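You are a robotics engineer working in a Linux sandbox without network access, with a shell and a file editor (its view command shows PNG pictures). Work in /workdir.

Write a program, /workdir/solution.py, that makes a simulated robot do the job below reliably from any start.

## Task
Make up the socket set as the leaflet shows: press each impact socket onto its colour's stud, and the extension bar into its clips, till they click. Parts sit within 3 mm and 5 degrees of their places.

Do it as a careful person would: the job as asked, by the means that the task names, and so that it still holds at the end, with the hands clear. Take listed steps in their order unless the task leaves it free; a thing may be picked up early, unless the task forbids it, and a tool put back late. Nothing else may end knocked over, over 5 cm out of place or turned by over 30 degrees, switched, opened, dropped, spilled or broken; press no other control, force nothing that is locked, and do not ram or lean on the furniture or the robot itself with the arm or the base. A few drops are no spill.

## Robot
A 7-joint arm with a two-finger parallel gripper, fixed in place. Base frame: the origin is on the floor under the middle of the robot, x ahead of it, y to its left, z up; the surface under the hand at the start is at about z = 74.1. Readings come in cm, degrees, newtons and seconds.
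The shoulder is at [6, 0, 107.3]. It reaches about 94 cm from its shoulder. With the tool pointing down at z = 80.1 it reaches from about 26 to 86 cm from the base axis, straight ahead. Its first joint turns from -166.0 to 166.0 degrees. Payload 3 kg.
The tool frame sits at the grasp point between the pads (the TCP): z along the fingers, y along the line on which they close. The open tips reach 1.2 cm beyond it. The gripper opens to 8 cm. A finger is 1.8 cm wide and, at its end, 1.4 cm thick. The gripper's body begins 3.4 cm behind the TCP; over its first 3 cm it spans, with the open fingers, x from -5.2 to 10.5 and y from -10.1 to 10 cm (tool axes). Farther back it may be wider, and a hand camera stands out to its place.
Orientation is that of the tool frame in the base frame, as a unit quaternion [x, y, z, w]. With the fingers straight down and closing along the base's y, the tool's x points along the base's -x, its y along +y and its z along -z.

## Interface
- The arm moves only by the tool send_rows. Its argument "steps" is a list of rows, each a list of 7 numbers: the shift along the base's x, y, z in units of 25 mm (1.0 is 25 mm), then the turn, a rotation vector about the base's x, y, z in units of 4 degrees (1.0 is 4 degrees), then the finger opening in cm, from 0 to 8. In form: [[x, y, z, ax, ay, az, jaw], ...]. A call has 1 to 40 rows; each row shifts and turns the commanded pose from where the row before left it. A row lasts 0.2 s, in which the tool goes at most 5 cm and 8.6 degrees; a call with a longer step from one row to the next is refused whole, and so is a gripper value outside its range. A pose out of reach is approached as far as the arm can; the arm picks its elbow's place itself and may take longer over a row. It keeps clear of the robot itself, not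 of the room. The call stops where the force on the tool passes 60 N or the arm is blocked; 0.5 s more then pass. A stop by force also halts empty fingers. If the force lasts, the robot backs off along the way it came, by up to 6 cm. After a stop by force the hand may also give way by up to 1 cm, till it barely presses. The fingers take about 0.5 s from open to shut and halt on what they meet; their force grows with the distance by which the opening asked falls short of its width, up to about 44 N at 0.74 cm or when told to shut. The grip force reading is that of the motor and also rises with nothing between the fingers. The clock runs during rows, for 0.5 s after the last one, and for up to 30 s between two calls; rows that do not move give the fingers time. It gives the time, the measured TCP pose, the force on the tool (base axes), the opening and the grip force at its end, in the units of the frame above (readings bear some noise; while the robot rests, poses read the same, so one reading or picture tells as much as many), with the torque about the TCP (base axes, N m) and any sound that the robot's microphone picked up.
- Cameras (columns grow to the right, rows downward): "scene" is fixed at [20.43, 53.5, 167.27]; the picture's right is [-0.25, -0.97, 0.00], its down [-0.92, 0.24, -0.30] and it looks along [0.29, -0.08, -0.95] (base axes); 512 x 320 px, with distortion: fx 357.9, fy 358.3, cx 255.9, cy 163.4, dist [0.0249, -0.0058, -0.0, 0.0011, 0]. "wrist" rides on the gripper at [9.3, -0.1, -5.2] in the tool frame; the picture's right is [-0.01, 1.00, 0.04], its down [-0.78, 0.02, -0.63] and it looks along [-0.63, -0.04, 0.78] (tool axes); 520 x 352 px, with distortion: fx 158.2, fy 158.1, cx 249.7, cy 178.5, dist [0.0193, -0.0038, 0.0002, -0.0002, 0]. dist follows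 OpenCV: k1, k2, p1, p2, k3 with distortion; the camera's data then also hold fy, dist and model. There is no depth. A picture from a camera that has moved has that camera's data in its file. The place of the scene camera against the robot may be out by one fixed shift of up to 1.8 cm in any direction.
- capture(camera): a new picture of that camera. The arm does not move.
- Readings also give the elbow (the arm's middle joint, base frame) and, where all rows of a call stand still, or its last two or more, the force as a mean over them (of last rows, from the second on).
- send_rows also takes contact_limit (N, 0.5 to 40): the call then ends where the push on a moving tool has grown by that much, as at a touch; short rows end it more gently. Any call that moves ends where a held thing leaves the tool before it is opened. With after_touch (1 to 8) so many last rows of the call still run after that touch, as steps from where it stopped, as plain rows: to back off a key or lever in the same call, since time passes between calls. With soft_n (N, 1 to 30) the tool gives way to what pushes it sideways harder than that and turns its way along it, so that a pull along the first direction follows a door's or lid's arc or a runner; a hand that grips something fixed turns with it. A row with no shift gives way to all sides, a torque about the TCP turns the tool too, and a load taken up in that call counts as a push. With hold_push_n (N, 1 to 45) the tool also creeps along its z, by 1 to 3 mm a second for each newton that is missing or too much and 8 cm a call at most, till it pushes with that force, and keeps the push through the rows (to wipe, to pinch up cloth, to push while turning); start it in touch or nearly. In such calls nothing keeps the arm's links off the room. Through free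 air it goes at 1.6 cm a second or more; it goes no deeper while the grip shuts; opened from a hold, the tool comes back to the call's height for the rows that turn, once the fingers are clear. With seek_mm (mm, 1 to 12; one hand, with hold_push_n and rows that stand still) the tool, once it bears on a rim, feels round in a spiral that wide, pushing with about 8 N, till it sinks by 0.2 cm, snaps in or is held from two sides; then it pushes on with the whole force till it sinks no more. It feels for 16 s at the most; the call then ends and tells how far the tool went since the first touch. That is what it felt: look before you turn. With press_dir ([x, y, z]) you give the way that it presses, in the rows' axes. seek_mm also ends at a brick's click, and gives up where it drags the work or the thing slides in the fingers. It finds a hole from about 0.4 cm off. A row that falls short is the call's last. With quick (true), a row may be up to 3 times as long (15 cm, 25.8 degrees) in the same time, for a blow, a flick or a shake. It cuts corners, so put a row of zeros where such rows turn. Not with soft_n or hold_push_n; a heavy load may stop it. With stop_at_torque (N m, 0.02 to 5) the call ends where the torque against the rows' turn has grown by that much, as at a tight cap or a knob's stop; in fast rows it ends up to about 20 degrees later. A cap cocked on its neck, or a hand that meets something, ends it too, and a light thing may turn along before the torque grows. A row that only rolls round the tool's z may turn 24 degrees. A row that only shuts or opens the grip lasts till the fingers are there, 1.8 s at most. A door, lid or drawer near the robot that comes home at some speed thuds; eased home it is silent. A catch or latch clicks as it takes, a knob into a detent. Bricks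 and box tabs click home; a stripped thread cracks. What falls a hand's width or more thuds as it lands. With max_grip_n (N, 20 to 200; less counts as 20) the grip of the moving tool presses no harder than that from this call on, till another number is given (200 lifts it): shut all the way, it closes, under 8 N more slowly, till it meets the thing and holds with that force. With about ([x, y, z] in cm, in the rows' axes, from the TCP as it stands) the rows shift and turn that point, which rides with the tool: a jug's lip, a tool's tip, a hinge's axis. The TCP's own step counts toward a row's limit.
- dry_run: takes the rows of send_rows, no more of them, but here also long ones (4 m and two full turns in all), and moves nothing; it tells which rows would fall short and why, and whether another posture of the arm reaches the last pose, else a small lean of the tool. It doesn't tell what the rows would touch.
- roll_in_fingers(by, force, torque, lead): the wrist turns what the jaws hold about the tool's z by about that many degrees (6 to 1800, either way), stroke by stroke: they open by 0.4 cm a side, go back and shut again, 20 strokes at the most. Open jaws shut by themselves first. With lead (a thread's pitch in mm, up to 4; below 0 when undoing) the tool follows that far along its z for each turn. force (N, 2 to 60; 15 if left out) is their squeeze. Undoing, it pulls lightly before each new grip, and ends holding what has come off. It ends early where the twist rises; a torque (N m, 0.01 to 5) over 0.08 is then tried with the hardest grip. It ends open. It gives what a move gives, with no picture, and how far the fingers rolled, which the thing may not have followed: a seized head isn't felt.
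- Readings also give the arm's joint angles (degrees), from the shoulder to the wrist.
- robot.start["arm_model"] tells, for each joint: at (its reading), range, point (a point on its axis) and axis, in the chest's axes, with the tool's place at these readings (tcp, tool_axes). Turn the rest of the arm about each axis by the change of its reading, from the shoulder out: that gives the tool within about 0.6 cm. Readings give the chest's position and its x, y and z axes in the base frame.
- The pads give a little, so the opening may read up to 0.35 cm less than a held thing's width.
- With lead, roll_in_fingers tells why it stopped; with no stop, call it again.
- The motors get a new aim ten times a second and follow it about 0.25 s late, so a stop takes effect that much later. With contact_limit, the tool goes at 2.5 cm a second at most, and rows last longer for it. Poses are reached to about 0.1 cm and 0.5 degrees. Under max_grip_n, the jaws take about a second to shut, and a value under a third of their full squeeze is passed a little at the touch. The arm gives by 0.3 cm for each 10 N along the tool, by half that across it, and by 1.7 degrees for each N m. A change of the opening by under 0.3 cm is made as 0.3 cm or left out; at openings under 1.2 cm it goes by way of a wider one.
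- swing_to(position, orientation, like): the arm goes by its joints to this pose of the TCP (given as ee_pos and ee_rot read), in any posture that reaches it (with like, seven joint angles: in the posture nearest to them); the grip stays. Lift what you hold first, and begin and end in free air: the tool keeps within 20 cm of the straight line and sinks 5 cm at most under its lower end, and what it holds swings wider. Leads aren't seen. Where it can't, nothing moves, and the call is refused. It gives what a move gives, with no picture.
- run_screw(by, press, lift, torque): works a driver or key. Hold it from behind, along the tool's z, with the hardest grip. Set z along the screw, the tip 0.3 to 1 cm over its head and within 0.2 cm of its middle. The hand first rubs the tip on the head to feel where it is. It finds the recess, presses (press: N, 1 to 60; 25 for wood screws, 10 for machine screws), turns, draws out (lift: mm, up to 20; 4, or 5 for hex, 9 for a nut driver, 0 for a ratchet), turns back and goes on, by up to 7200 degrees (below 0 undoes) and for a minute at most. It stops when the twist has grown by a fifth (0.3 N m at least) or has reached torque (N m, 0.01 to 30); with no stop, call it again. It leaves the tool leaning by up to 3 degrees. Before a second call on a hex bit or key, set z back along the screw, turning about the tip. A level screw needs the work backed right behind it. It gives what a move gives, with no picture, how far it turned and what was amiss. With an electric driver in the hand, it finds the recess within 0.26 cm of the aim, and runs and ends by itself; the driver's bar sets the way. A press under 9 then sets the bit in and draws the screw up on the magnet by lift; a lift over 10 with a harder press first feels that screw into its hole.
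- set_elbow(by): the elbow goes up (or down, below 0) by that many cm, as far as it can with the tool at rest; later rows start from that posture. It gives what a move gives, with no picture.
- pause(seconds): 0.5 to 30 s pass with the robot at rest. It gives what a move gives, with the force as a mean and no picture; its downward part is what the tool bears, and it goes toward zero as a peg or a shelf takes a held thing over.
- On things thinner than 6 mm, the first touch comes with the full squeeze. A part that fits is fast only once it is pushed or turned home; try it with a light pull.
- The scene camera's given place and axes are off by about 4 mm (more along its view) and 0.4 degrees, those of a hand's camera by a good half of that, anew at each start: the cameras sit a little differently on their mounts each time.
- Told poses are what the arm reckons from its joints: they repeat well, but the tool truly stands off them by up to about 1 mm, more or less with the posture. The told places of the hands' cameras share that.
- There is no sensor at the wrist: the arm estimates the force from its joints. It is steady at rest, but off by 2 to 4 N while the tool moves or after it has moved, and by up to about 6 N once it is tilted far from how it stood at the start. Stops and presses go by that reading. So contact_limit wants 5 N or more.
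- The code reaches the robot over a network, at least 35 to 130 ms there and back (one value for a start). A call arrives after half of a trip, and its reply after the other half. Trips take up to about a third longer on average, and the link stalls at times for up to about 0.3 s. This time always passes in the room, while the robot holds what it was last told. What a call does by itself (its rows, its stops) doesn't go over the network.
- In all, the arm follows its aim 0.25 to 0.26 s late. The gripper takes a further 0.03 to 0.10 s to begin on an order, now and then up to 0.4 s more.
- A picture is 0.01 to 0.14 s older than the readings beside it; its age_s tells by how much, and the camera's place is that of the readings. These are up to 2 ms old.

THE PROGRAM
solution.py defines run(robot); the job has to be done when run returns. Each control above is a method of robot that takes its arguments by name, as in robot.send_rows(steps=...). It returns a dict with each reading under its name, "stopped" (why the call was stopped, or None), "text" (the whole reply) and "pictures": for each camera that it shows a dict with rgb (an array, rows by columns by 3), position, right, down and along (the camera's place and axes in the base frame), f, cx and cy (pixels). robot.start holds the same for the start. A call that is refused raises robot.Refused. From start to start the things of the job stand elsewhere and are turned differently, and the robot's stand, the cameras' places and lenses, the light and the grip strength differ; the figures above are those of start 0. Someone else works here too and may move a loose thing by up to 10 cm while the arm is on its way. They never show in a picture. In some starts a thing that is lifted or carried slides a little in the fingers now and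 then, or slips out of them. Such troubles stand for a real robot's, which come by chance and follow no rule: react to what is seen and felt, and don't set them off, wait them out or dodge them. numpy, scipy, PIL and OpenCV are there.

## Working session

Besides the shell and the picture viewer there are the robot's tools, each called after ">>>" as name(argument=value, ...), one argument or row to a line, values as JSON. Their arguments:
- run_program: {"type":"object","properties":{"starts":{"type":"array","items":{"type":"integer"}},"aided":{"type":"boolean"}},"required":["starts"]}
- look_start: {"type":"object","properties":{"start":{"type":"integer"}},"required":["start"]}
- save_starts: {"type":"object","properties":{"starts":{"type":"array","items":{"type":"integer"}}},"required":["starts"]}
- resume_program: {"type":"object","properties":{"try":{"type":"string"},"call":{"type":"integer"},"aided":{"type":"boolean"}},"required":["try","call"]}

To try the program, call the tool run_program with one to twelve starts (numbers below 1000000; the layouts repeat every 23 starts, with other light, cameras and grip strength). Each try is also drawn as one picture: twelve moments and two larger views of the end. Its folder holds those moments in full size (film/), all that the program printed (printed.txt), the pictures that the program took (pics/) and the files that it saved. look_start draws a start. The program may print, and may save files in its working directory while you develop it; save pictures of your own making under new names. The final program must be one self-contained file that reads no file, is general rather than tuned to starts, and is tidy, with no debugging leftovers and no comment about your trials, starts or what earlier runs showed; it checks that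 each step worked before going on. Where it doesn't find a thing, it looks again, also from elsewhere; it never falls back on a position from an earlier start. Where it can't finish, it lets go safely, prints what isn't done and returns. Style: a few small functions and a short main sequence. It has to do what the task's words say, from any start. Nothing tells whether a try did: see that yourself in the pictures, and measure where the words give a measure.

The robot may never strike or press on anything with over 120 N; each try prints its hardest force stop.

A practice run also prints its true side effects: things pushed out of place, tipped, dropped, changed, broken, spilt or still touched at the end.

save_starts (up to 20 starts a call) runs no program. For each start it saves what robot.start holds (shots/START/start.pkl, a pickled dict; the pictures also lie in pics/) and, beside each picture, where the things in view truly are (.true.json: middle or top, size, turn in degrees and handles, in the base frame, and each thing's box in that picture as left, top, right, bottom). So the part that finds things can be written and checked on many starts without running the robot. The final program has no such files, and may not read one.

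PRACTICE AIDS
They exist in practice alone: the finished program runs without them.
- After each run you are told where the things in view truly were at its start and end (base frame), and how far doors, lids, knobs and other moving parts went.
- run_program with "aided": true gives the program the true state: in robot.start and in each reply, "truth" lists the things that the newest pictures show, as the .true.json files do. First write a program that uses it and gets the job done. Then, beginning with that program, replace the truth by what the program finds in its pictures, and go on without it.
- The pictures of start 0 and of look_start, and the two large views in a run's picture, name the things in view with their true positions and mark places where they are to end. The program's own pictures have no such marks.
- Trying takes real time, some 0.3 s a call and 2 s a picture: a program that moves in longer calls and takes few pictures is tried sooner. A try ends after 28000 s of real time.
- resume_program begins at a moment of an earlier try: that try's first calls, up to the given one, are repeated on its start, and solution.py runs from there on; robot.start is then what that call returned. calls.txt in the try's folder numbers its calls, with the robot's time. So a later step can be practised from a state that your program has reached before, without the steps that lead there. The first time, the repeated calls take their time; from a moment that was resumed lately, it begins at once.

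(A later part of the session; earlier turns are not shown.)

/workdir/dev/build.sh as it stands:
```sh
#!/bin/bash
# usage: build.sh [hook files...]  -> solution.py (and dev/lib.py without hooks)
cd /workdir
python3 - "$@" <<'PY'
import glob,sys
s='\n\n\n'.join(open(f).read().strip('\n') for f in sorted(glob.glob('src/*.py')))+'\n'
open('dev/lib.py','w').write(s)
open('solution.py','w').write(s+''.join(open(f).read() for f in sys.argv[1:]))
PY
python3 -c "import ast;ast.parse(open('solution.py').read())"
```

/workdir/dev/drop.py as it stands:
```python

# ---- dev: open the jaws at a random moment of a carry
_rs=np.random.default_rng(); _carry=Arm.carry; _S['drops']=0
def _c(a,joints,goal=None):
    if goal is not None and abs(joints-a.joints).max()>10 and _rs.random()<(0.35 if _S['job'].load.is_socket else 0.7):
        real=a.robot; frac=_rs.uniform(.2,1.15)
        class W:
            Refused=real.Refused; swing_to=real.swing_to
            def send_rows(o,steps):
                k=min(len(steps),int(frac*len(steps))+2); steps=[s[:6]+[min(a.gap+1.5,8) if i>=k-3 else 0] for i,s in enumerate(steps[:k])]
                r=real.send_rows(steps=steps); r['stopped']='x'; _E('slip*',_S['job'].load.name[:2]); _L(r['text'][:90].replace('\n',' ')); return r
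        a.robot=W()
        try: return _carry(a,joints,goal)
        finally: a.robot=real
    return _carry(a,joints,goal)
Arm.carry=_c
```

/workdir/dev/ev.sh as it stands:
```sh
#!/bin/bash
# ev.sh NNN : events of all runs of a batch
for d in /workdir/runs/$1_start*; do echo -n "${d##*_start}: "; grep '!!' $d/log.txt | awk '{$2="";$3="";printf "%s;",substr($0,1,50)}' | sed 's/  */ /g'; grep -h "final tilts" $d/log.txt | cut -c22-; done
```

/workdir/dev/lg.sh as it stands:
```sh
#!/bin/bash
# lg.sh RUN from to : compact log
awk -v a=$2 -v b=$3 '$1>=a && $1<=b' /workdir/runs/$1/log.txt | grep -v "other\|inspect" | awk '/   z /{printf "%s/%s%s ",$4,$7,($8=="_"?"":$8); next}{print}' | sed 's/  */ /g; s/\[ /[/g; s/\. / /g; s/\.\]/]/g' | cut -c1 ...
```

>>> run_program(
  starts=[20,21,22,3,28,8],
  aided=true,
)

```text
start 20: the program ran to its end; ended at 1099 s after 852 calls; force stops 0; side effects: none; picture: runs/034_start20/film.png
truly, at the start (base frame, cm): socket holder middle [70.9, 13.1, 75.9], turned -5.0 degrees; fifteen-millimetre impact socket middle [77.3, -21.0, 75.3], turned -152.0 degrees; seventeen-millimetre impact socket middle [80.2, 26.7, 75.3], turned -23.0 degrees; nineteen-millimetre impact socket middle [76.7, -12.2, 76.3], turned -138.0 degrees; twenty-one-millimetre impact socket middle [57.5, 45.6, 76.5], turned 129.0 degrees; twenty-two-millimetre impact socket middle [73.4, 28.7, 76.0], turned -129.0 degrees; twenty-four-millimetre impact socket middle [66.4, 43.6, 77.0], turned -127.0 degrees; twenty-seven-millimetre impact socket middle [80.6, -0.2, 77.0], turned 170.0 degrees; thirty-millimetre impact socket middle [94.4, -9.2, 76.1], turned 32.0 degrees; long extension bar middle [63.1, -9.2, 76.5], turned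 -80.0 degrees; socket set parts board middle [71.4, -7.8, 75.2], turned -80.0 degrees
truly, at the end (base frame, cm): socket holder middle [70.2, 12.9, 75.9], turned -4.0 degrees; fifteen-millimetre impact socket middle [61.5, 13.1, 77.4], turned -93.0 degrees; seventeen-millimetre impact socket middle [67.3, 12.7, 77.4], turned -95.0 degrees; nineteen-millimetre impact socket middle [73.1, 12.3, 77.4], turned -93.0 degrees; twenty-one-millimetre impact socket middle [79.0, 11.9, 77.4], turned -91.0 degrees; twenty-two-millimetre impact socket middle [61.9, 18.9, 77.4], turned 177.0 degrees; twenty-four-millimetre impact socket middle [67.7, 18.5, 77.5], turned 175.0 degrees; twenty-seven-millimetre impact socket middle [73.5, 18.1, 77.5], turned 176.0 degrees; thirty-millimetre impact socket middle [79.4, 17.7, 77.5], turned -94.0 degrees; long extension bar middle [69.8, 7.1, 77.1], turned -4.0 degrees; socket set parts board middle [71.3, -7.8, 75.2], turned -80.0 degrees
All eight sockets and the extension bar have clicked home.

start 21: the program ran to its end; ended at 1097 s after 800 calls; force stops 0; side effects: none; picture: runs/034_start21/film.png
truly, at the start (base frame, cm): socket holder middle [66.5, -12.7, 75.6], turned -107.0 degrees; fifteen-millimetre impact socket middle [72.1, -28.9, 75.9], turned 82.0 degrees; seventeen-millimetre impact socket middle [48.8, -3.8, 75.0], turned -127.0 degrees; nineteen-millimetre impact socket middle [47.0, -32.2, 75.2], turned 131.0 degrees; twenty-one-millimetre impact socket middle [71.8, 12.4, 76.2], turned 101.0 degrees; twenty-two-millimetre impact socket middle [74.5, 23.7, 75.7], turned -109.0 degrees; twenty-four-millimetre impact socket middle [51.6, -46.6, 75.7], turned 5.0 degrees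; twenty-seven-millimetre impact socket middle [69.2, 19.2, 76.6], turned 134.0 degrees; thirty-millimetre impact socket middle [70.0, -50.4, 75.7], turned 156.0 degrees; long extension bar middle [57.0, -34.6, 76.2], turned -96.0 degrees; socket set parts board middle [70.4, 12.2, 74.3], turned -111.0 degrees
truly, at the end (base frame, cm): socket holder middle [66.3, -12.7, 75.6], turned -107.0 degrees; fifteen-millimetre impact socket middle [68.3, -4.6, 77.0], turned 162.0 degrees; seventeen-millimetre impact socket middle [66.7, -9.9, 77.0], turned -110.0 degrees; nineteen-millimetre impact socket middle [65.1, -15.3, 77.0], turned 163.0 degrees; twenty-one-millimetre impact socket middle [63.5, -20.6, 77.0], turned 163.0 degrees; twenty-two-millimetre impact socket middle [73.7, -6.2, 77.0], turned -107.0 degrees; twenty-four-millimetre impact socket middle [72.1, -11.6, 77.1], turned 73.0 degrees; twenty-seven-millimetre impact socket middle [70.4, -16.9, 77.1], turned 72.0 degrees; thirty-millimetre impact socket middle [68.8, -22.3, 77.1], turned 162.0 degrees; long extension bar middle [60.9, -11.1, 76.7], turned -107.0 degrees; socket set parts board middle [70.4, 12.2, 74.3], turned -111.0 degrees; socket set parts board middle [65.0, -35.5, 74.9], turned -96.0 degrees
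All eight sockets and the extension bar have clicked home.

start 22: the program ran to its end; ended at 1184 s after 923 calls; force stops 0; side effects: none; picture: runs/034_start22/film.png
truly, at the start (base frame, cm): socket holder middle [45.1, 51.5, 75.1], turned -39.0 degrees; fifteen-millimetre impact socket middle [34.4, 44.0, 74.6], turned -48.0 degrees; seventeen-millimetre impact socket middle [18.1, 65.6, 75.5], turned -34.0 degrees; nineteen-millimetre impact socket middle [40.3, 39.1, 74.7], turned 25.0 degrees; twenty-one-millimetre impact socket middle [19.3, 77.9, 74.9], turned 111.0 degrees; twenty-two-millimetre impact socket middle [33.7, 82.5, 75.6], turned -44.0 degrees; twenty-four-millimetre impact socket middle [75.3, 29.1, 75.3], turned -77.0 degrees; twenty-seven-millimetre impact socket middle [29.5, 62.2, 76.2], turned 27.0 degrees; thirty-millimetre impact socket middle [82.6, 44.7, 75.3], turned 163.0 degrees; long extension bar middle [59.4, 30.9, 75.8], turned -46.0 degrees; pump crank middle [2.1, 74.3, 77.5], turned -15.0 degrees; socket set parts board middle [28.4, 66.6, 73.8], turned -42.0 degrees; shaft cap middle [9.8, 80.5, 75.0], turned -15.0 degrees; priming stopper middle [4.2, 81.0, 75.4], turned -15.0 degrees
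truly, at the end (base frame, cm): socket holder middle [44.3, 50.3, 75.1], turned -40.0 degrees; fifteen-millimetre impact socket middle [37.6, 55.4, 76.6], turned -41.0 degrees; seventeen-millimetre impact socket middle [41.9, 51.8, 76.6], turned -39.0 degrees; nineteen-millimetre impact socket middle [46.2, 48.2, 76.6], turned -130.0 degrees; twenty-one-millimetre impact socket middle [50.6, 44.7, 76.6], turned -40.0 degrees; twenty-two-millimetre impact socket middle [41.2, 59.7, 76.6], turned 138.0 degrees; twenty-four-millimetre impact socket middle [45.5, 56.1, 76.7], turned -40.0 degrees; twenty-seven-millimetre impact socket middle [49.8, 52.6, 76.7], turned 51.0 degrees; thirty-millimetre impact socket middle [54.1, 49.0, 76.7], turned 51.0 degrees; long extension bar middle [40.7, 46.0, 76.3], turned -40.0 degrees; socket set parts board middle [28.4, 66.6, 73.8], turned -42.0 degrees; socket set parts board middle [65.2, 36.5, 74.5], turned -46.0 degrees
All eight sockets and the extension bar have clicked home.
56:nopick 24 61:posture

start 3: the program ran to its end; ended at 1294 s after 1142 calls; force stops 1, the hardest at 61 N; side effects: none; picture: runs/034_start3/film.png
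truly, at the start (base frame, cm): socket holder middle [65.2, -3.0, 76.6], turned -102.0 degrees; fifteen-millimetre impact socket middle [78.6, -8.4, 76.1], turned -80.0 degrees; seventeen-millimetre impact socket middle [57.2, 16.1, 77.0], turned 42.0 degrees; nineteen-millimetre impact socket middle [70.2, -28.8, 77.1], turned 113.0 degrees; twenty-one-millimetre impact socket middle [72.8, 20.8, 77.2], turned -150.0 degrees; twenty-two-millimetre impact socket middle [51.6, 8.1, 76.7], turned -85.0 degrees; twenty-four-millimetre impact socket middle [47.5, 0.4, 76.8], turned -40.0 degrees; twenty-seven-millimetre impact socket middle [79.1, 30.1, 76.8], turned -57.0 degrees; thirty-millimetre impact socket middle [78.5, -33.7, 76.8], turned -87.0 degrees; long extension bar middle [50.3, -28.1, 77.3], turned -91.0 degrees; socket set parts board middle [58.1, -28.2, 76.0], turned -91.0 degrees
truly, at the end (base frame, cm): socket holder middle [64.9, -3.1, 76.6], turned -102.0 degrees; fifteen-millimetre impact socket middle [66.2, 4.9, 78.0], turned 169.0 degrees; seventeen-millimetre impact socket middle [65.1, -0.4, 78.0], turned 167.0 degrees; nineteen-millimetre impact socket middle [64.0, -5.7, 78.0], turned 168.0 degrees; twenty-one-millimetre impact socket middle [62.9, -10.9, 78.0], turned 166.0 degrees; twenty-two-millimetre impact socket middle [71.5, 3.8, 78.0], turned -105.0 degrees; twenty-four-millimetre impact socket middle [70.4, -1.5, 78.1], turned -14.0 degrees; twenty-seven-millimetre impact socket middle [69.3, -6.7, 78.1], turned -11.0 degrees; thirty-millimetre impact socket middle [68.2, -12.0, 78.1], turned -101.0 degrees; long extension bar middle [59.7, -2.0, 77.7], turned -102.0 degrees; socket set parts board middle [58.1, -28.2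, 76.0], turned -91.0 degrees; socket set parts board middle [66.8, 20.2, 75.4], turned -110.0 degrees
All eight sockets and the extension bar have clicked home.
203:press_home 22 False True 250:noentry 79.31 340:posture 437:press_home 27 False True 568:press_home 17 False True 756:STOP passed its limit at 61 N (th 757:press_home 15 False True 926:press_home 21 False True 1101:press_home 19 False True

start 28: the program ran to its end; ended at 1084 s after 838 calls; force stops 0; side effects: none; picture: runs/034_start28/film.png
truly, at the start (base frame, cm): socket holder middle [54.0, 16.5, 75.6], turned -4.0 degrees; fifteen-millimetre impact socket middle [47.4, -3.3, 75.0], turned 20.0 degrees; seventeen-millimetre impact socket middle [81.3, 25.8, 75.0], turned 7.0 degrees; nineteen-millimetre impact socket middle [77.0, 0.4, 76.1], turned -175.0 degrees; twenty-one-millimetre impact socket middle [65.7, 44.9, 76.2], turned -65.0 degrees; twenty-two-millimetre impact socket middle [66.8, 51.9, 75.7], turned -93.0 degrees; twenty-four-millimetre impact socket middle [93.8, -11.3, 75.8], turned -1.0 degrees; twenty-seven-millimetre impact socket middle [79.6, 50.5, 76.3], turned -67.0 degrees; thirty-millimetre impact socket middle [61.8, -24.6, 75.8], turned -132.0 degrees; long extension bar middle [59.9, -4.4, 76.3], turned -100.0 degrees; socket set parts board middle [68.7, -6.0, 74.9], turned -100.0 degrees
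truly, at the end (base frame, cm): socket holder middle [53.7, 16.3, 75.6], turned -4.0 degrees; fifteen-millimetre impact socket middle [44.3, 16.4, 77.2], turned -94.0 degrees; seventeen-millimetre impact socket middle [50.5, 16.0, 77.2], turned 86.0 degrees; nineteen-millimetre impact socket middle [56.8, 15.6, 77.2], turned 85.0 degrees; twenty-one-millimetre impact socket middle [63.0, 15.2, 77.2], turned -94.0 degrees; twenty-two-millimetre impact socket middle [44.7, 22.7, 77.2], turned -5.0 degrees; twenty-four-millimetre impact socket middle [50.9, 22.3, 77.3], turned 177.0 degrees; twenty-seven-millimetre impact socket middle [57.2, 21.9, 77.3], turned 87.0 degrees; thirty-millimetre impact socket middle [63.4, 21.4, 77.3], turned -94.0 degrees; long extension bar middle [53.3, 10.0, 76.9], turned -4.0 degrees; socket set parts board middle [68.7, -6.0, 74.9], turned -100.0 degrees; socket set parts board middle [69.0, 38.9, 74.1], turned -88.0 degrees
All eight sockets and the extension bar have clicked home.
278:slip 278:heard thud 280:slip 363:slip 559:posture 700:slip

start 8: the program ran to its end; ended at 1060 s after 758 calls; force stops 0; side effects: none; picture: runs/034_start8/film.png
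truly, at the start (base frame, cm): socket holder middle [62.8, -0.9, 75.0], turned -178.0 degrees; fifteen-millimetre impact socket middle [58.4, 12.8, 75.3], turned -23.0 degrees; seventeen-millimetre impact socket middle [82.4, 14.1, 74.4], turned -4.0 degrees; nineteen-millimetre impact socket middle [69.5, -13.7, 74.6], turned -61.0 degrees; twenty-one-millimetre impact socket middle [78.5, 28.0, 74.7], turned -160.0 degrees; twenty-two-millimetre impact socket middle [69.9, -21.5, 76.0], turned 123.0 degrees; twenty-four-millimetre impact socket middle [58.4, -14.4, 75.2], turned 145.0 degrees; twenty-seven-millimetre impact socket middle [78.6, -3.2, 75.2], turned -122.0 degrees; thirty-millimetre impact socket middle [47.3, 20.4, 76.1], turned 4.0 degrees; long extension bar middle [67.2, 19.1, 75.7], turned 95.0 degrees; socket set parts board middle [58.9, 18.3, 74.3], turned 95.0 degrees; pump crank middle [50.0, 47.1, 77.2], turned -84.0 degrees; shaft cap middle [58.9, 42.1, 74.8], turned -84.0 degrees; priming stopper middle [57.3, 47.6, 75.3], turned -84.0 degrees; wing nut middle [67.3, 42.7, 75.1], turned -89.0 degrees; wing nut middle [63.8, 47.4, 75.1], turned -114.0 degrees
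truly, at the end (base frame, cm): socket holder middle [62.9, -0.9, 75.0], turned -178.0 degrees; fifteen-millimetre impact socket middle [71.5, -0.2, 76.5], turned -89.0 degrees; seventeen-millimetre impact socket middle [65.7, -0.4, 76.5], turned -89.0 degrees; nineteen-millimetre impact socket middle [60.0, -0.6, 76.6], turned -89.0 degrees; twenty-one-millimetre impact socket middle [54.2, -0.9, 76.5], turned -87.0 degrees; twenty-two-millimetre impact socket middle [71.7, -6.0, 76.5], turned -178.0 degrees; twenty-four-millimetre impact socket middle [65.9, -6.2, 76.6], turned -178.0 degrees; twenty-seven-millimetre impact socket middle [60.2, -6.4, 76.6], turned -178.0 degrees; thirty-millimetre impact socket middle [54.4, -6.6, 76.6], turned 1.0 degrees; long extension bar middle [62.7, 4.8, 76.2], turned -178.0 degrees; socket set parts board middle [58.9, 18.3, 74.3], turned 95.0 degrees
All eight sockets and the extension bar have clicked home.
544:slip 544:heard thud 551:posture
```

```bash
cd /workdir; dev/lg.sh 034_start3 225 290 170 | grep -v other | cut -c1-200; dev/lg.sh 034_start3 715 760 400 | grep -v other | tail -5;  dev/lg.sh 034_start22 40 75 170 | grep -v other; dev/build.sh dev/log.py dev/drop.py
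```

```text
225 252 picked gap 4.00 of 3.93
87.29/-2 84.95/-1 234 262 look [-11 63 85 0 -0 -1] [-10 32 -1 108 1 40 0] gap 4.00
235 263 hand 0.97 [-0.04 -0.01 0.02] ang 0.09 roll -0.63 [68.3 -12 83.8] ax[-0 -0 1] err[0.01 -0.06 -0.02] tilt 0
235 263 holder 0.92 [-0.06 -0.08] yaw -101.42 [-0.01 -0.02] -101.00
235 263 holder 0.91 [-0.06 -0.08] yaw -101.42 [-0.01 -0.02] -101.00
80.63/-0 80.54/-1 80.33/-1 80.29/1 80.22/3 80.20/6 80.20/10 80.20/12 246 275 wiggle
80.09/12 80.09/14 80.08/16 250 279 !! noentry 79.31
84.97/-2 254 282 look [-11 63 85 -0 -0 0] [-10 32 -1 108 0 40 -0] gap 4.00
255 283 hand 0.80 [-0 0 0.01] ang 2.20 roll -5.09 [68.3 -12 83.8] ax[0.04 -0 1 ] err[-0.01 -0.02 -0.02] tilt 2
255 283 hand 0.45 [-0.19 0.03 -0.42] ang 18.32 roll 32.00 [68.5 -12 84.2] ax[-0.3 0.1 0.95] err[0.18 -0.02 0.4 ] tilt 2
255 283 hand 0.90 [0.01 0 -0 ] ang 1.98 roll 0.20 [68.3 -12 83.8] ax[0.03 -0 1 ] err[-0.02 -0.01 -0.01] tilt 2
255 283 holder 0.91 [-0.02 -0.02] yaw -101.43 [-0.02 -0.04] -101.00
255 283 holder 0.91 [-0.01 -0.02] yaw -101.43 [-0.02 -0.04] -101.00
80.63/-2 80.48/-0 80.38/-2 80.25/-1 80.21/2 80.16/4 80.14/7 80.12/9 79.82/9 79.82/11 79.80/14 79.77/16 79.77/17 79.72/18 79.71/20 79.69/21 79.69/21 79.67/24 79.67/24 79.6
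287 310 FITTED 30 mm socket 5.50
77.90/20 83.21/0 82.34/2 82.18/2 82.04/2 81.80/2 81.72/2 81.59/4 81.59/6 81.58/10 81.56/11 81.56/14 81.56/15 81.55/17 81.55/19 81.57/20 81.57/22 81.52/24 81.52/23 81.50/25 81.51/25 81.50/25 81.49/27 81.47/28 81.46/30 81.46/31 81.46/32 81.46/32 81.43/33 81.41/32 81.40/33 81.40/33 81.40/34 81.40/35 81.40/36 756 847 !! STOP passed its limit at 61 N (th
756 847 time_s: 847.0 ee_pos: [66.07, 4.81, 81.03] ee_rot: [-0.132, 0.991, 0.004, 0.014] ft_force: [-2.4, 2.6, 1.7] torque: [-0.53, -0.06, 0.06] finger_gap: 0.86 grasp_force: 0.1 joint angles: [4.6, 31.9, 0.0, 116.4, 1.0, 30.2, -11.5] elbow: [29.6, 1.9, 129.8] joints allow a turn about the tool's z of: [160.0, -230.0] chest position: [-0.02, -0.01, 107.31] chest axes: [[1.0, 0.0, 0.0002], [0.0, 1.
81.03/2snap 757 848 !! press_home 15 False True
757 848 pressed [4.6 60.29 79 -0.39 0.05 13.38]
757 848 FITTED 15 mm socket 13.42
 42 45 look [53 62 86 -0 -0 169] [55 29 -1 111 1 40 -170] gap 7.99
 42 45 calib [45.1 51.5 74.9] ax[0 0 1] err[0.04 0.05 -0.23] tilt 0 0.97 [-0.04 0.08 0.67 -0.16 -0.23 -0.04 -0.38 0.22]
83.77/0 46 57 look [22 72 84 0 -20 91] [23 41 -1 102 2 17 -92] gap 7.99
 46 57 id 24 1 0.58 [75.3 29.1 75.4] ax[0 0 1] err[0.02 -0 0.11] tilt 0
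 51 64 look [22 73 85 0 -20 -44] [22 40 -0 100 1 20 43] gap 7.99
 51 64 id 24 2 0.54 [75.3 29.1 75.4] ax[0 -0 1] err[0.04 0.01 0.11] tilt 0
 51 64 grasp 24 0.22 jaw 4.92 [22.8 75.2 76.6 0.1 -0 -40.1] grip [0 0 1.23] [-0 -0 -1] spot [4.4 52.8 73.47] 0.57
81.70/-1 56 71 look [23 75 81 0 0 -40] [22 56 1 72 -1 53 40] gap 4.90
 56 71 pre 0.04 [0.14 -0.21 0.01] [75.3 29.1 75.4] ax[0 -0 1] err[-0.66 5.81 0.11] tilt 0
 56 71 !! nopick 24
 60 75 look [22 73 85 1 -20 -44] [21 40 0 100 1 20 43] gap 7.99
 60 75 id 24 1 0.58 [76.1 23.3 75.4] ax[-0 -0 1] err[0.05 0.03 0.09] tilt 0
 61 76 !! posture
 61 76 [25 37 0 116 16 -14 -56] [27 37 -5 117 4 -14 -43]
 64 80 look [22 70 87 -2 -40 42] [27 37 -5 117 4 -14 -43] gap 7.99
 64 80 id 24 2 0.64 [76 23.3 75.4] ax[-0 -0 1] err[0.03 0.04 0.09] tilt 0
 64 80 grasp 24 0.66 jaw 4.92 [18.4 73.8 76.6 0.1 -0.1 -63.2] grip [-0 0 1.23] [0 -0 -1] spot [4.4 52.8 73.47] 0.56
81.69/-0 72 91 look [18 74 81 0 0 -63] [19 53 -0 77 1 50 63] gap 4.90
 72 91 pre 0.88 [0.03 0.03 0.02] [76 23.3 75.4] ax[-0 -0 1] err[0.03 0.04 0.09] tilt 0
 75 100 picked gap 3.38 of 3.32
```

>>> run_program(
  starts=[0,4,12,14],
  aided=true,
)

```text
start 0: the program ran to its end; ended at 1492 s after 1072 calls; force stops 0; side effects: none; picture: runs/035_start0/film.png
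truly, at the start (base frame, cm): socket holder middle [48.8, 53.4, 75.8], turned -42.0 degrees; fifteen-millimetre impact socket middle [58.8, 63.2, 75.3], turned 29.0 degrees; seventeen-millimetre impact socket middle [43.9, 41.1, 75.3], turned 141.0 degrees; nineteen-millimetre impact socket middle [46.0, 35.3, 75.4], turned 178.0 degrees; twenty-one-millimetre impact socket middle [36.6, 70.9, 76.4], turned -170.0 degrees; twenty-two-millimetre impact socket middle [25.8, 56.4, 76.8], turned 48.0 degrees; twenty-four-millimetre impact socket middle [63.2, 28.7, 76.9], turned 54.0 degrees; twenty-seven-millimetre impact socket middle [36.5, 40.1, 76.0], turned -20.0 degrees; thirty-millimetre impact socket middle [72.2, 34.8, 76.9], turned 0.0 degrees; long extension bar middle [55.2, 23.9, 76.5], turned -41.0 degrees; socket set parts board middle [60.4, 29.9, 75.2], turned -41.0 degrees
truly, at the end (base frame, cm): socket holder middle [48.8, 53.4, 75.8], turned -42.0 degrees; fifteen-millimetre impact socket middle [42.4, 58.8, 77.3], turned -43.0 degrees; seventeen-millimetre impact socket middle [46.5, 55.0, 77.3], turned -42.0 degrees; nineteen-millimetre impact socket middle [50.6, 51.3, 77.3], turned -132.0 degrees; twenty-one-millimetre impact socket middle [54.7, 47.6, 77.3], turned -42.0 degrees; twenty-two-millimetre impact socket middle [46.1, 62.9, 77.3], turned 46.0 degrees; twenty-four-millimetre impact socket middle [50.2, 59.1, 77.4], turned 47.0 degrees; twenty-seven-millimetre impact socket middle [54.3, 55.4, 77.4], turned -42.0 degrees; thirty-millimetre impact socket middle [58.4, 51.6, 77.4], turned 47.0 degrees; long extension bar middle [58.3, -5.7, 75.1], turned 61.0 degrees; socket set parts board middle [28.9, 64.9, 74.5], turned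 -35.0 degrees
Stopped: the extension bar cannot be taken where it lies. Not fitted: extension bar.
286:slip* 17 348:slip* 15 448:slip* 21 507:slip* 21 526:slip* 21 622:slip* 19 682:slip* ex 702:slip* ex 721:miss ex 746:survey 763:miss ex 772:miss ex 789:miss ex 808:miss ex 833:miss ex 857:miss ex

start 4: the program ran to its end; ended at 1402 s after 988 calls; force stops 0; side effects: wj sockets bar was dropped, not set down; picture: runs/035_start4/film.png
truly, at the start (base frame, cm): socket holder middle [60.8, 29.5, 74.9], turned -152.0 degrees; fifteen-millimetre impact socket middle [51.5, 15.1, 74.3], turned -164.0 degrees; seventeen-millimetre impact socket middle [78.4, 23.8, 74.4], turned 15.0 degrees; nineteen-millimetre impact socket middle [72.7, -5.7, 74.5], turned -174.0 degrees; twenty-one-millimetre impact socket middle [47.1, 41.9, 74.6], turned 49.0 degrees; twenty-two-millimetre impact socket middle [50.2, 50.8, 75.8], turned -96.0 degrees; twenty-four-millimetre impact socket middle [91.2, 1.4, 75.1], turned 106.0 degrees; twenty-seven-millimetre impact socket middle [63.8, 47.3, 75.9], turned -28.0 degrees; thirty-millimetre impact socket middle [54.5, 5.0, 75.5], turned -48.0 degrees; long extension bar middle [61.8, 5.5, 75.0], turned 152.0 degrees; socket set parts board middle [69.7, 6.0, 74.3], turned -86.0 degrees
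truly, at the end (base frame, cm): socket holder middle [60.8, 29.4, 74.9], turned -152.0 degrees; fifteen-millimetre impact socket middle [67.9, 33.6, 76.3], turned -62.0 degrees; seventeen-millimetre impact socket middle [63.0, 31.1, 76.3], turned -151.0 degrees; nineteen-millimetre impact socket middle [58.1, 28.5, 76.3], turned -153.0 degrees; twenty-one-millimetre impact socket middle [53.3, 25.9, 76.3], turned -152.0 degrees; twenty-two-millimetre impact socket middle [70.5, 28.7, 76.3], turned -64.0 degrees; twenty-four-millimetre impact socket middle [65.6, 26.2, 76.4], turned 118.0 degrees; twenty-seven-millimetre impact socket middle [60.7, 23.6, 76.4], turned 28.0 degrees; thirty-millimetre impact socket middle [55.8, 21.0, 76.4], turned -62.0 degrees; long extension bar middle [53.6, 37.4, 74.1], turned -149.0 degrees; socket set parts board middle [69.7, 5.9, 74.3], turned -86.0 degrees; socket set parts board middle [61.6, 53.8, 73.6], turned -58.0 degrees
Stopped: the extension bar cannot be taken where it lies. Not fitted: extension bar.
100:slip* 24 120:slip* 24 396:slip* 17 614:slip* 15 866:slip* ex 897:slip* ex 917:slip* ex 927:nograsp ex 927:nopick ex 935:nograsp ex 935:nopick ex 943:nograsp ex 943:nopick ex 951:nograsp ex 951:nopick ex 959:nograsp ex

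start 12: the program ran to its end; ended at 1653 s after 1127 calls; force stops 0; side effects: none; picture: runs/035_start12/film.png
truly, at the start (base frame, cm): socket holder middle [35.9, 52.3, 76.4], turned 61.0 degrees; fifteen-millimetre impact socket middle [26.4, 78.9, 76.8], turned 44.0 degrees; seventeen-millimetre impact socket middle [44.9, 69.5, 75.9], turned 1.0 degrees; nineteen-millimetre impact socket middle [78.3, 49.3, 76.0], turned -114.0 degrees; twenty-one-millimetre impact socket middle [17.2, 75.1, 77.1], turned -32.0 degrees; twenty-two-millimetre impact socket middle [50.6, 37.2, 77.4], turned 60.0 degrees; twenty-four-millimetre impact socket middle [76.7, 35.8, 76.6], turned 29.0 degrees; twenty-seven-millimetre impact socket middle [56.7, 46.9, 77.6], turned -52.0 degrees; thirty-millimetre impact socket middle [27.7, 71.0, 77.6], turned -75.0 degrees; long extension bar middle [33.0, 80.7, 77.1], turned 128.0 degrees
truly, at the end (base frame, cm): socket holder middle [36.0, 52.3, 76.4], turned 61.0 degrees; fifteen-millimetre impact socket middle [31.9, 44.3, 78.0], turned -29.0 degrees; seventeen-millimetre impact socket middle [34.8, 49.5, 78.0], turned -29.0 degrees; nineteen-millimetre impact socket middle [37.8, 54.7, 78.1], turned 60.0 degrees; twenty-one-millimetre impact socket middle [40.7, 59.9, 78.0], turned -30.0 degrees; twenty-two-millimetre impact socket middle [26.7, 47.2, 78.0], turned 63.0 degrees; twenty-four-millimetre impact socket middle [29.6, 52.4, 78.1], turned 61.0 degrees; twenty-seven-millimetre impact socket middle [32.6, 57.6, 78.1], turned -30.0 degrees; thirty-millimetre impact socket middle [35.5, 62.8, 78.1], turned -29.0 degrees; long extension bar middle [41.2, 49.4, 77.7], turned 61.0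 degrees; socket set parts board middle [55.9, 40.2, 75.0], turned 142.0 degrees
All eight sockets and the extension bar have clicked home.
61:slip* 24 81:slip* 24 101:slip* 24 161:slip* 22 260:slip* 27 425:miss 15 433:miss 15 439:REFUSED swing_to 440:REACH 441:miss 15 442:REFUSED swing_to 443:REFUSED swing_to 466:slip* 15 488:slip* 15 509:slip* 15 538:slip* 15

start 14: the program ran to its end; ended at 1747 s after 1263 calls; force stops 0; side effects: none; picture: runs/035_start14/film.png
truly, at the start (base frame, cm): socket holder middle [56.0, 46.3, 75.7], turned -42.0 degrees; fifteen-millimetre impact socket middle [55.7, 64.0, 75.2], turned 5.0 degrees; seventeen-millimetre impact socket middle [44.9, 39.3, 75.2], turned -153.0 degrees; nineteen-millimetre impact socket middle [64.0, 14.0, 76.2], turned 140.0 degrees; twenty-one-millimetre impact socket middle [28.1, 56.3, 76.4], turned 73.0 degrees; twenty-two-millimetre impact socket middle [68.0, 15.1, 76.7], turned 22.0 degrees; twenty-four-millimetre impact socket middle [64.0, 56.3, 75.9], turned -134.0 degrees; twenty-seven-millimetre impact socket middle [60.0, 22.9, 76.8], turned -97.0 degrees; thirty-millimetre impact socket middle [32.4, 68.4, 76.8], turned 85.0 degrees; long extension bar middle [39.9, 65.3, 75.8], turned 51.0 degrees; socket set parts board middle [67.1, 24.3, 74.4], turned 138.0 degrees
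truly, at the end (base frame, cm): socket holder middle [55.7, 46.0, 75.7], turned -42.0 degrees; fifteen-millimetre impact socket middle [48.9, 51.5, 77.3], turned 139.0 degrees; seventeen-millimetre impact socket middle [53.3, 47.7, 77.2], turned -42.0 degrees; nineteen-millimetre impact socket middle [57.7, 43.8, 77.2], turned -42.0 degrees; twenty-one-millimetre impact socket middle [62.0, 39.8, 77.2], turned -133.0 degrees; twenty-two-millimetre impact socket middle [52.8, 55.9, 77.3], turned -131.0 degrees; twenty-four-millimetre impact socket middle [57.2, 52.0, 77.3], turned -134.0 degrees; twenty-seven-millimetre impact socket middle [61.6, 48.1, 77.4], turned -42.0 degrees; thirty-millimetre impact socket middle [65.9, 44.2, 77.3], turned 47.0 degrees; long extension bar middle [51.8, 41.6, 76.9], turned -42.0 degrees; socket set parts board middle [67.1, 24.2, 74.4], turned 138.0 degrees; socket set parts board middle [35.1, 62.8, 75.1], turned 127.0 degrees
All eight sockets and the extension bar have clicked home.
119:slip* 22 138:slip* 22 195:slip* 22 252:slip* 22 272:slip* 22 291:slip* 22 310:slip* 22 530:slip* 27 550:slip* 27 902:slip* 15 1218:slip* ex
```

```bash
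cd /workdir; dev/ev.sh 035 | cut -c1-900; dev/lg.sh 035_start0 676 1100 170 | grep -v other | cut -c1-170 | grep -E "id ex|grasp|pre |!!" | awk 'NR<12 || NR>60' | head -60
```

```text
0: 286 slip* 17;348 slip* 15;448 slip* 21;507 slip* 21;526 slip* 21;622 slip* 19;682 slip* ex;702 slip* ex;721 miss ex;746 survey;763 miss ex;772 miss ex;789 miss ex;808 miss ex;833 miss ex;857 miss ex;878 miss ex;896 miss ex;922 miss ex;971 nograsp ex;971 nopick ex;987 nograsp ex;987 nopick ex;995 nograsp ex;995 nopick ex;1011 nograsp ex;1011 nopick ex;1023 nograsp ex;1023 nopick ex;1039 nograsp ex;1039 nopick ex;1051 nograsp ex;1051 nopick ex;1067 nograsp ex;1067 nopick ex; [('17', 1), ('ex', 87)]
12: 61 slip* 24;81 slip* 24;101 slip* 24;161 slip* 22;260 slip* 27;425 miss 15;433 miss 15;439 REFUSED swing_to;440 REACH;441 miss 15;442 REFUSED swing_to;443 REFUSED swing_to;466 slip* 15;488 slip* 15;509 slip* 15;538 slip* 15;595 slip* 15;615 slip* 15;635 slip* 15;655 slip* 15;709 slip* 15;723 miss 15;748 survey;805 slip* 15; [('19', 1), ('ex', 24)]
14: 119 slip* 22;138 slip* 22;195 slip* 22;252 slip* 22;272 slip* 22;291 slip* 22;310 slip* 22;530 slip* 27;550 slip* 27;902 slip* 15;1218 slip* ex; [('15', 1), ('27', 1), ('ex', 1)]
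4: 100 slip* 24;120 slip* 24;396 slip* 17;614 slip* 15;866 slip* ex;897 slip* ex;917 slip* ex;927 nograsp ex;927 nopick ex;935 nograsp ex;935 nopick ex;943 nograsp ex;943 nopick ex;951 nograsp ex;951 nopick ex;959 nograsp ex;959 nopick ex;967 nograsp ex;967 nopick ex;975 nograsp ex;975 nopick ex;983 nograsp ex;983 nopick ex;[('15', 1), ('ex', 87)]
677 985 pre 0.99 [0.02 -0.03 -0.11] [55.2 23.9 76.6] ax[0.76 -0.65 -0.01] err[0.02 -0.01 0.07] tilt 10
682 999 !! slip* ex
688 1003 id ex 1 0.33 [52.5 36.7 75.1] ax[0.75 -0.65 0.06] err[0.37 -0.5 -0.52] tilt 12
692 1008 id ex 2 0.39 [52.2 37.1 75.6] ax[0.76 -0.65 0.03] err[0.09 -0.09 -0.02] tilt 12
692 1008 grasp ex 1.33 jaw 3.13 [39 59.2 75.9 -1.5 -0.3 -79.7] grip [-0.2 0 0.35] [-1 -0 -0] spot [3.2 62 74.1] 0.22
697 1014 pre 0.95 [-0.02 0.01 -0.01] [52.2 37.1 75.6] ax[0.76 -0.65 0.03] err[0.09 -0.09 -0.02] tilt 12
702 1027 !! slip* ex
708 1032 id ex 1 0.02 [47.5 53.1 77.3] ax[0.67 0.74 -0.03] err[-10.85 58.76 2.19] tilt 87
713 1039 id ex 2 0.00 [48 52.5 76.8] ax[-0.66 -0.75 0.02] err[-10.28 58.19 1.65] tilt 87
713 1039 id ex 1 0.05 [47.8 50.2 80.1] ax[0.61 0.78 -0.15] err[-10.49 55.86 4.97] tilt 87
717 1045 id ex 2 0.02 [47.1 57 78 ] ax[-0.75 0.66 0.04] err[-11.21 62.74 2.87] tilt 87
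857 1242 id ex 1 0.01 [49 54.9 77.8] ax[0.7 0.72 0.01] err[-9.29 60.63 2.69] tilt 87
857 1242 !! miss ex
861 1248 id ex 1 0.07 [52.3 53 76.1] ax[0.72 -0.7 0.03] err[-6.04 58.74 1.05] tilt 87
865 1253 id ex 1 0.03 [52.5 52.7 78.4] ax[0.72 -0.69 -0.09] err[-5.79 58.38 3.29] tilt 87
869 1258 id ex 2 0.01 [51.7 53.4 78.7] ax[-0.76 0.63 0.13] err[-6.58 59.12 3.57] tilt 87
869 1258 id ex 1 0.02 [47.4 53 77.4] ax[0.7 0.72 -0.01] err[-10.95 58.72 2.34] tilt 87
873 1264 id ex 2 0.01 [54.4 51.6 78.6] ax[-0.68 -0.73 0.04] err[-3.95 57.27 3.46] tilt 87
873 1264 id ex 1 0.04 [55.1 52.4 78.1] ax[-0.68 -0.73 0.12] err[-3.2 58.07 2.99] tilt 87
878 1273 id ex 2 0.02 [64.9 61.8 80.2] ax[-0.68 0.73 0.01] err[6.58 67.53 5.05] tilt 87
878 1273 id ex 1 0.04 [40.9 56.5 77.2] ax[0.93 0.16 0.32] err[-17.37 62.24 2.05] tilt 87
878 1273 !! miss ex
883 1283 id ex 1 0.03 [50.4 61.7 75.5] ax[-0.72 0.69 -0.11] err[-7.94 67.41 0.36] tilt 87
887 1288 id ex 1 0.05 [49.8 62.4 75.8] ax[0.74 -0.67 -0.06] err[-8.52 68.08 0.73] tilt 87
892 1297 id ex 2 0.01 [50.9 55.2 78.5] ax[0.71 -0.7 -0.05] err[-7.42 60.92 3.41] tilt 87
892 1297 id ex 1 0.19 [51.2 54.7 78.5] ax[0.72 -0.68 -0.09] err[-7.08 60.36 3.42] tilt 87
896 1302 id ex 2 0.02 [52.2 53.7 77.4] ax[-0.67 0.74 0.08] err[-6.08 59.43 2.34] tilt 87
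896 1302 id ex 1 0.01 [47.1 58.1 75.7] ax[-0.72 0.69 -0.01] err[-11.22 63.81 0.6 ] tilt 87
896 1302 !! miss ex
900 1308 id ex 1 0.01 [-2.9 51.1 75.8] ax[0.75 -0.61 0.26] err[-61.19 56.76 0.73] tilt 87
904 1312 id ex 1 0.02 [21.7 21.6 76.7] ax[0.61 -0.69 0.39] err[-36.64 27.25 1.55] tilt 87
909 1320 id ex 1 0.08 [57.7 55.5 76.9] ax[0.77 -0.61 0.17] err[-0.62 61.22 1.75] tilt 87
914 1329 id ex 1 0.06 [64.9 56.5 80.8] ax[0.74 -0.66 -0.12] err[6.57 62.2 5.72] tilt 87
918 1334 id ex 2 0.01 [53.4 59 75.5] ax[-0.74 0.67 0.09] err[-4.94 64.72 0.37] tilt 87
918 1334 id ex 1 0.00 [64.9 56.5 80.8] ax[0.74 -0.66 -0.12] err[6.57 62.2 5.72] tilt 87
922 1339 id ex 2 0.00 [64.9 56.5 80.8] ax[0.74 -0.66 -0.12] err[6.57 62.2 5.72] tilt 87
922 1339 id ex 1 0.00 [64.9 56.5 80.8] ax[0.74 -0.66 -0.12] err[6.57 62.2 5.72] tilt 87
922 1339 !! miss ex
927 1348 id ex 1 0.00 [80 30 74.1] ax[0 0 1] err[21.7 35.7 -1 ] tilt 87
931 1354 id ex 1 0.00 [40 10 74.1] ax[0 0 1] err[-18.3 15.7 -1 ] tilt 87
935 1358 id ex 1 0.00 [66.4 0.1 76.7] ax[0.78 0.59 -0.21] err[8.08 5.8 1.58] tilt 87
940 1364 id ex 1 0.02 [23.7 53.4 76 ] ax[-0.82 0.57 0.04] err[-34.56 59.06 0.92] tilt 87
945 1370 id ex 1 0.00 [80 10 74.1] ax[0 0 1] err[21.7 15.7 -1 ] tilt 87
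950 1377 id ex 1 0.00 [11.8 33.6 76 ] ax[0.69 -0.72 0.02] err[-46.51 39.35 0.93] tilt 87
955 1384 id ex 1 0.05 [21.9 109.9 76.4] ax[-0.67 0.75 -0.04] err[-36.38 115.58 1.31] tilt 87
959 1390 id ex 1 0.04 [22.1 111 75.3] ax[-0.74 0.65 0.2 ] err[-36.15 116.7 0.18] tilt 87
963 1395 id ex 2 0.06 [21.8 111.6 74.9] ax[-0.7 0.71 0.09] err[-36.51 117.26 -0.15] tilt 87
963 1395 id ex 1 0.08 [26.8 126.4 76.5] ax[0.06 -1 0.06] err[-31.51 132.08 1.37] tilt 87
967 1399 id ex 2 0.09 [26.7 126.3 76.3] ax[0.06 -1 0.04] err[-31.56 131.99 1.23] tilt 87
971 1402 id ex 2 0.10 [26.4 127 75.8] ax[0.04 -1 0.01] err[-31.92 132.65 0.65] tilt 87
971 1402 !! nograsp ex
971 1402 !! nopick ex
975 1406 id ex 1 0.10 [26.5 128.8 75.8] ax[-0.07 -0.98 -0.19] err[-31.82 134.48 0.71] tilt 87
979 1410 id ex 2 0.10 [26.2 130.3 75 ] ax[-0.07 -0.98 -0.2 ] err[-32.08 135.99 -0.13] tilt 87
983 1413 id ex 2 0.11 [26.3 129.8 75.3] ax[-0.06 -0.98 -0.19] err[-31.97 135.52 0.15] tilt 87
987 1416 id ex 2 0.12 [26.5 128.9 75.7] ax[-0.06 -0.98 -0.17] err[-31.83 134.61 0.58] tilt 87
987 1416 !! nograsp ex
987 1416 !! nopick ex
991 1420 id ex 1 0.15 [26.2 130 75 ] ax[-0.07 -0.98 -0.19] err[-32.1 135.7 -0.08] tilt 87
995 1423 id ex 2 0.14 [26.7 127.6 76.4] ax[-0.05 -0.99 -0.15] err[-31.56 133.3 1.28] tilt 87
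```

```bash
cd /workdir && cat src/60_bench.py
```

```text
# ---------------------------------------------------------------- the bench

CELL = 0.4
MAP_CORNER = np.array([-20.0, -110.0])
MAP_SHAPE = (350, 550)
LEAFLET_LEAN = 19.5
Barrier = namedtuple("Barrier", "pose half_width lean height")  # the pose is at its foot, with x inward


def opened(mask, radius):
    """The mask without its parts that are narrower than twice this radius."""
    return distance_to(distance_to(~mask) > radius) <= radius


def distance_to(mask):
    return np.minimum(CELL * cv2.distanceTransform(np.uint8(~mask), cv2.DIST_L2, cv2.DIST_MASK_PRECISE), 99)


def signed_distance(mask):
    return np.where(mask, CELL / 2 - distance_to(~mask), distance_to(mask) - CELL / 2)


def patches(mask, least_area):
    labels, count = ndimage.label(mask)
    return [labels == i + 1 for i in np.nonzero(np.bincount(labels[mask])[1:] * CELL ** 2 > least_area)[0]]


def rectangle_round(mask):
    corners = cv2.boxPoints(cv2.minAreaRect(cv2.findNonZero(np.uint8(mask))))
    return cv2.fillConvexPoly(np.zeros(mask.shape, np.uint8), np.int32(np.round(corners)), 1) > 0


def straight_runs(points):
    """Yields a pose in the middle of each long straight run among these level points, with y along it."""
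    normals = ring(np.arange(0, 180, 0.5))
    while len(points) > 40:
        bins = np.round(points @ normals.T / 0.8).astype(int) + 200
        votes = np.array([np.bincount(column, minlength=400) for column in bins.T])
        best, offset = np.unravel_index(votes.argmax(), votes.shape)
        if votes.max() < 35:
            return
        pose = frame(np.median(points[bins[:, best] == offset], 0), Z, normals[best])
        points = points[abs(bins[:, best] - offset) > 2]
        yield pose


class Bench:
    """What is known of the table and of the things on it."""

    def __init__(self, holder, scale, views):
        self.holder, self.scale = holder, scale
        self.table = holder[2, 3] - scale * PLATE[2]
        self.parts = make_parts(scale)
        self.cells = grid(*(corner + CELL * np.arange(n) for corner, n in zip(MAP_CORNER, MAP_SHAPE)),
                          [self.table]).reshape(*MAP_SHAPE, 3)
        self.rest_distance = distance_to(np.zeros(MAP_SHAPE, bool))
        self.chart(views)

    def placed(self, without=None):
        return [(part, self.holder @ part.seat if part.clicked else part.pose)
                for part in self.parts if part is not without and (part.clicked or part.pose is not None)]

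    def chart(self, views):
        """Map the bare table, the boards on it, and the leaflets and walls round it."""
        green, wood = (np.fmax.reduce([view.read(view.likeness(colour), self.cells + height * Z) for view in views])
                       for colour, height in ((TABLE_COLOUR, 0), (BOARD_COLOUR, self.scale * BOARD_HEIGHT)))
        boards = sorted((rectangle_round(patch) for patch in patches(opened(wood > 0.6, 1.0), 80)),
                        key=lambda board: norm(self.cells[board] - self.holder[:3, 3]).min())
        wooden, foreign = (np.any(some + [np.zeros(MAP_SHAPE, bool)], 0) for some in (boards, boards[2:]))
        self.board_distance, self.foreign_distance = signed_distance(wooden), signed_distance(foreign)
        self.bare = np.any(patches(opened(green > 0.6, 0.5), 60), 0) & ~wooden
        low = self.bare | (self.board_distance < 0.7) | (self.holder_gap(self.cells) < 0.7)
        border = opened(np.isfinite(green) & ~low, 3) & (distance_to(low) < 1.2 * CELL)
        eyes = np.array([view.eye for view in views] + [np.zeros(3)])
        self.barriers = []
        for run, flip in product(straight_runs(self.cells[border]), (0, 180)):
            depths = apply(inv(run @ turn(flip * Z)), eyes)[:, 0]
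            if depths.max() < -3 and depths[-1] < -25:
                self.barriers += self.barriers_along(run @ turn(flip * Z), low, np.isfinite(green) & ~low, views)
        widest = max(self.barriers, key=lambda barrier: barrier.half_width * barrier.lean, default=None)
        self.barriers = [barrier for barrier in self.barriers  # a leaflet's open side is no barrier
                         if not barrier.lean or angle(barrier.pose[:3, 0], widest.pose[:3, 0]) < 45]

    def barriers_along(self, pose, low, tall, views):
        """Yields the wall, or the leaflets, whose foot is on this pose's y axis."""
        if np.sum(apply(inv(pose), self.cells[self.bare])[:, 0] > 3) * CELL ** 2 < 60:
            yield Barrier(pose, 200, 0, 200)
            return
        along = np.arange(-100, 100, 0.2)
        before, behind = (self.read_map(np.float32(mask), apply(pose, along[:, None] * Y + depth * X)) == 1
                          for mask, depth in ((low, -1.5), (tall, 1.2)))
        runs, count = ndimage.label(ndimage.binary_closing(behind, np.ones(12)))
        for foot in (runs == run + 1 for run in range(count)):
            middle, half = pose @ shift(along[foot].mean() * Y), np.ptp(along[foot]) / 2 + 0.2
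            if half > 7 and before[foot].mean() > 0.6:
                edge = [line(-half * Y, half * Y, 60)]
                (depth, yaw), _ = fit_outline(views, lambda v, _: carry(middle @ shift(v[0] * X) @ turn(v[1] * Z), edge),
                                              np.zeros(2), (0.8, 0.5, 0.3), lambda values: values)
                yield Barrier(middle @ shift((depth - 0.35) * X) @ turn(yaw * Z), half, LEAFLET_LEAN, 29)

    def chart_rests(self, views, middle):
        """Map the bar's rests round a place from these close views; they are of a redder wood than the boards."""
        near = (norm((self.cells - middle)[..., :2]) < 12) & (self.board_distance < -1)
        redder = []
        for view in views:
            hue, wood = heading(cv2.blur(view.tint, (3, 3))), view.likeness(BOARD_COLOUR) > 0.7
            usual = np.median(heading(view.tint)[wood]) if wood.any() else BOARD_COLOUR.hue
            layer = np.float32(ramp(abs(usual - 16 - hue), 13, 10) * ramp(norm(view.tint), 0.1, 0.2))
            for part, pose in self.placed():
                layer[view.cover(apply(pose, part.hull()))] = np.nan
            redder.append(view.read(layer, self.cells[near] + 1.5 * Z))
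        near[near] = known_mean(np.transpose(redder), 0.1) > 0.5
        self.rest_distance = signed_distance(ndimage.binary_opening(near, np.ones((2, 2)))) - 0.45

    def read_map(self, layer, points):
        return np.nan_to_num(sample(layer, ((points[..., :2] - MAP_CORNER) / CELL)[..., ::-1]), nan=99)

    def barrier_gap(self, points):
        gap = np.full(points.shape[:-1], 99.0)
        for pose, half_width, slope, height in self.barriers:
            local = apply(inv(pose), points)
            front = -local @ turn(slope * Y)[:3, 0]
            gap = np.minimum(gap, solid_gap(front, abs(local[..., 1]) - half_width, local[..., 2] - height))
        return gap

    def clutter_gap(self, points):
        """Distance from things that are only roughly known: the bar's rests, and all on another kit's boards."""
        return np.minimum(*(solid_gap(self.read_map(distance, points), points[..., 2] - self.table - height)
                            for distance, height in ((self.rest_distance, 2.5), (self.foreign_distance, 8.5))))

    def holder_gap(self, points):
        local = apply(inv(self.holder), points) / self.scale
        return self.scale * np.minimum.reduce([solid_gap(*np.moveaxis(abs(local - middle) - half, -1, 0))
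                                               for middle, half in HOLDER_BOXES])

    def gap(self, points, without=None):
        """Distance of each point from the nearest known thing."""
        height = points[..., 2] - self.table
        boards = solid_gap(self.read_map(self.board_distance, points), height - self.scale * BOARD_HEIGHT)
        gap = np.minimum.reduce([height, boards, self.barrier_gap(points)])
        near = (height < 12) & (norm(points - self.holder[:3, 3]) < 22)
        gap[near] = np.minimum(gap[near], self.holder_gap(points[near]))
        for part, pose in self.placed(without):
            near = norm(points - pose[:3, 3]) < part.length / 2 + 8
            gap[near] = np.minimum(gap[near], part.gap(pose, points[near]))
        return gap

    def has_room(self, part, pose, least=0.4):
        """Whether the part can be there at all: not behind a barrier, nor inside the holder or a seated socket."""
        core = apply(pose, np.linspace(-0.35, 0.35, 5)[:, None] * part.length * Z)
        seated = [other.gap(self.holder @ other.seat, core) for other in self.parts if other.clicked]
        return np.min([self.barrier_gap(core), self.holder_gap(core) + 1, *seated]) > least

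    def free_spot(self, part, shoulder):
        """A place on bare table, well within reach, with room for the hand round it."""
        spots = self.cells[self.bare]
        room = np.minimum(distance_to(~self.bare)[self.bare], self.holder_gap(spots))
        for other, pose in self.placed(part):
            room = np.minimum(room, other.gap(pose, spots) - 1)
        merit = (np.minimum(room, 12) + np.minimum(room, part.length / 2 + 4) * 3
                 + np.minimum(self.barrier_gap(spots), 25) + np.minimum(self.clutter_gap(spots), 12)
                 - (norm((spots - shoulder)[:, :2]) - 54) ** 2 / 40 - norm(spots - self.holder[:3, 3]) / 15)
        return spots[np.argmax(merit)]

    def search_grid(self, start, shoulder):
        """Places spread over all of the table that is within reach, the nearest to this pose first."""
        places = self.cells[::50, ::50][(distance_to(self.bare) < 10)[::50, ::50]]
        places = places[(abs(norm((places - shoulder)[:, :2]) - 58) < 36) & (self.barrier_gap(places) > -5)]
        return places[np.argsort(norm(places - start[:3, 3]))]
```

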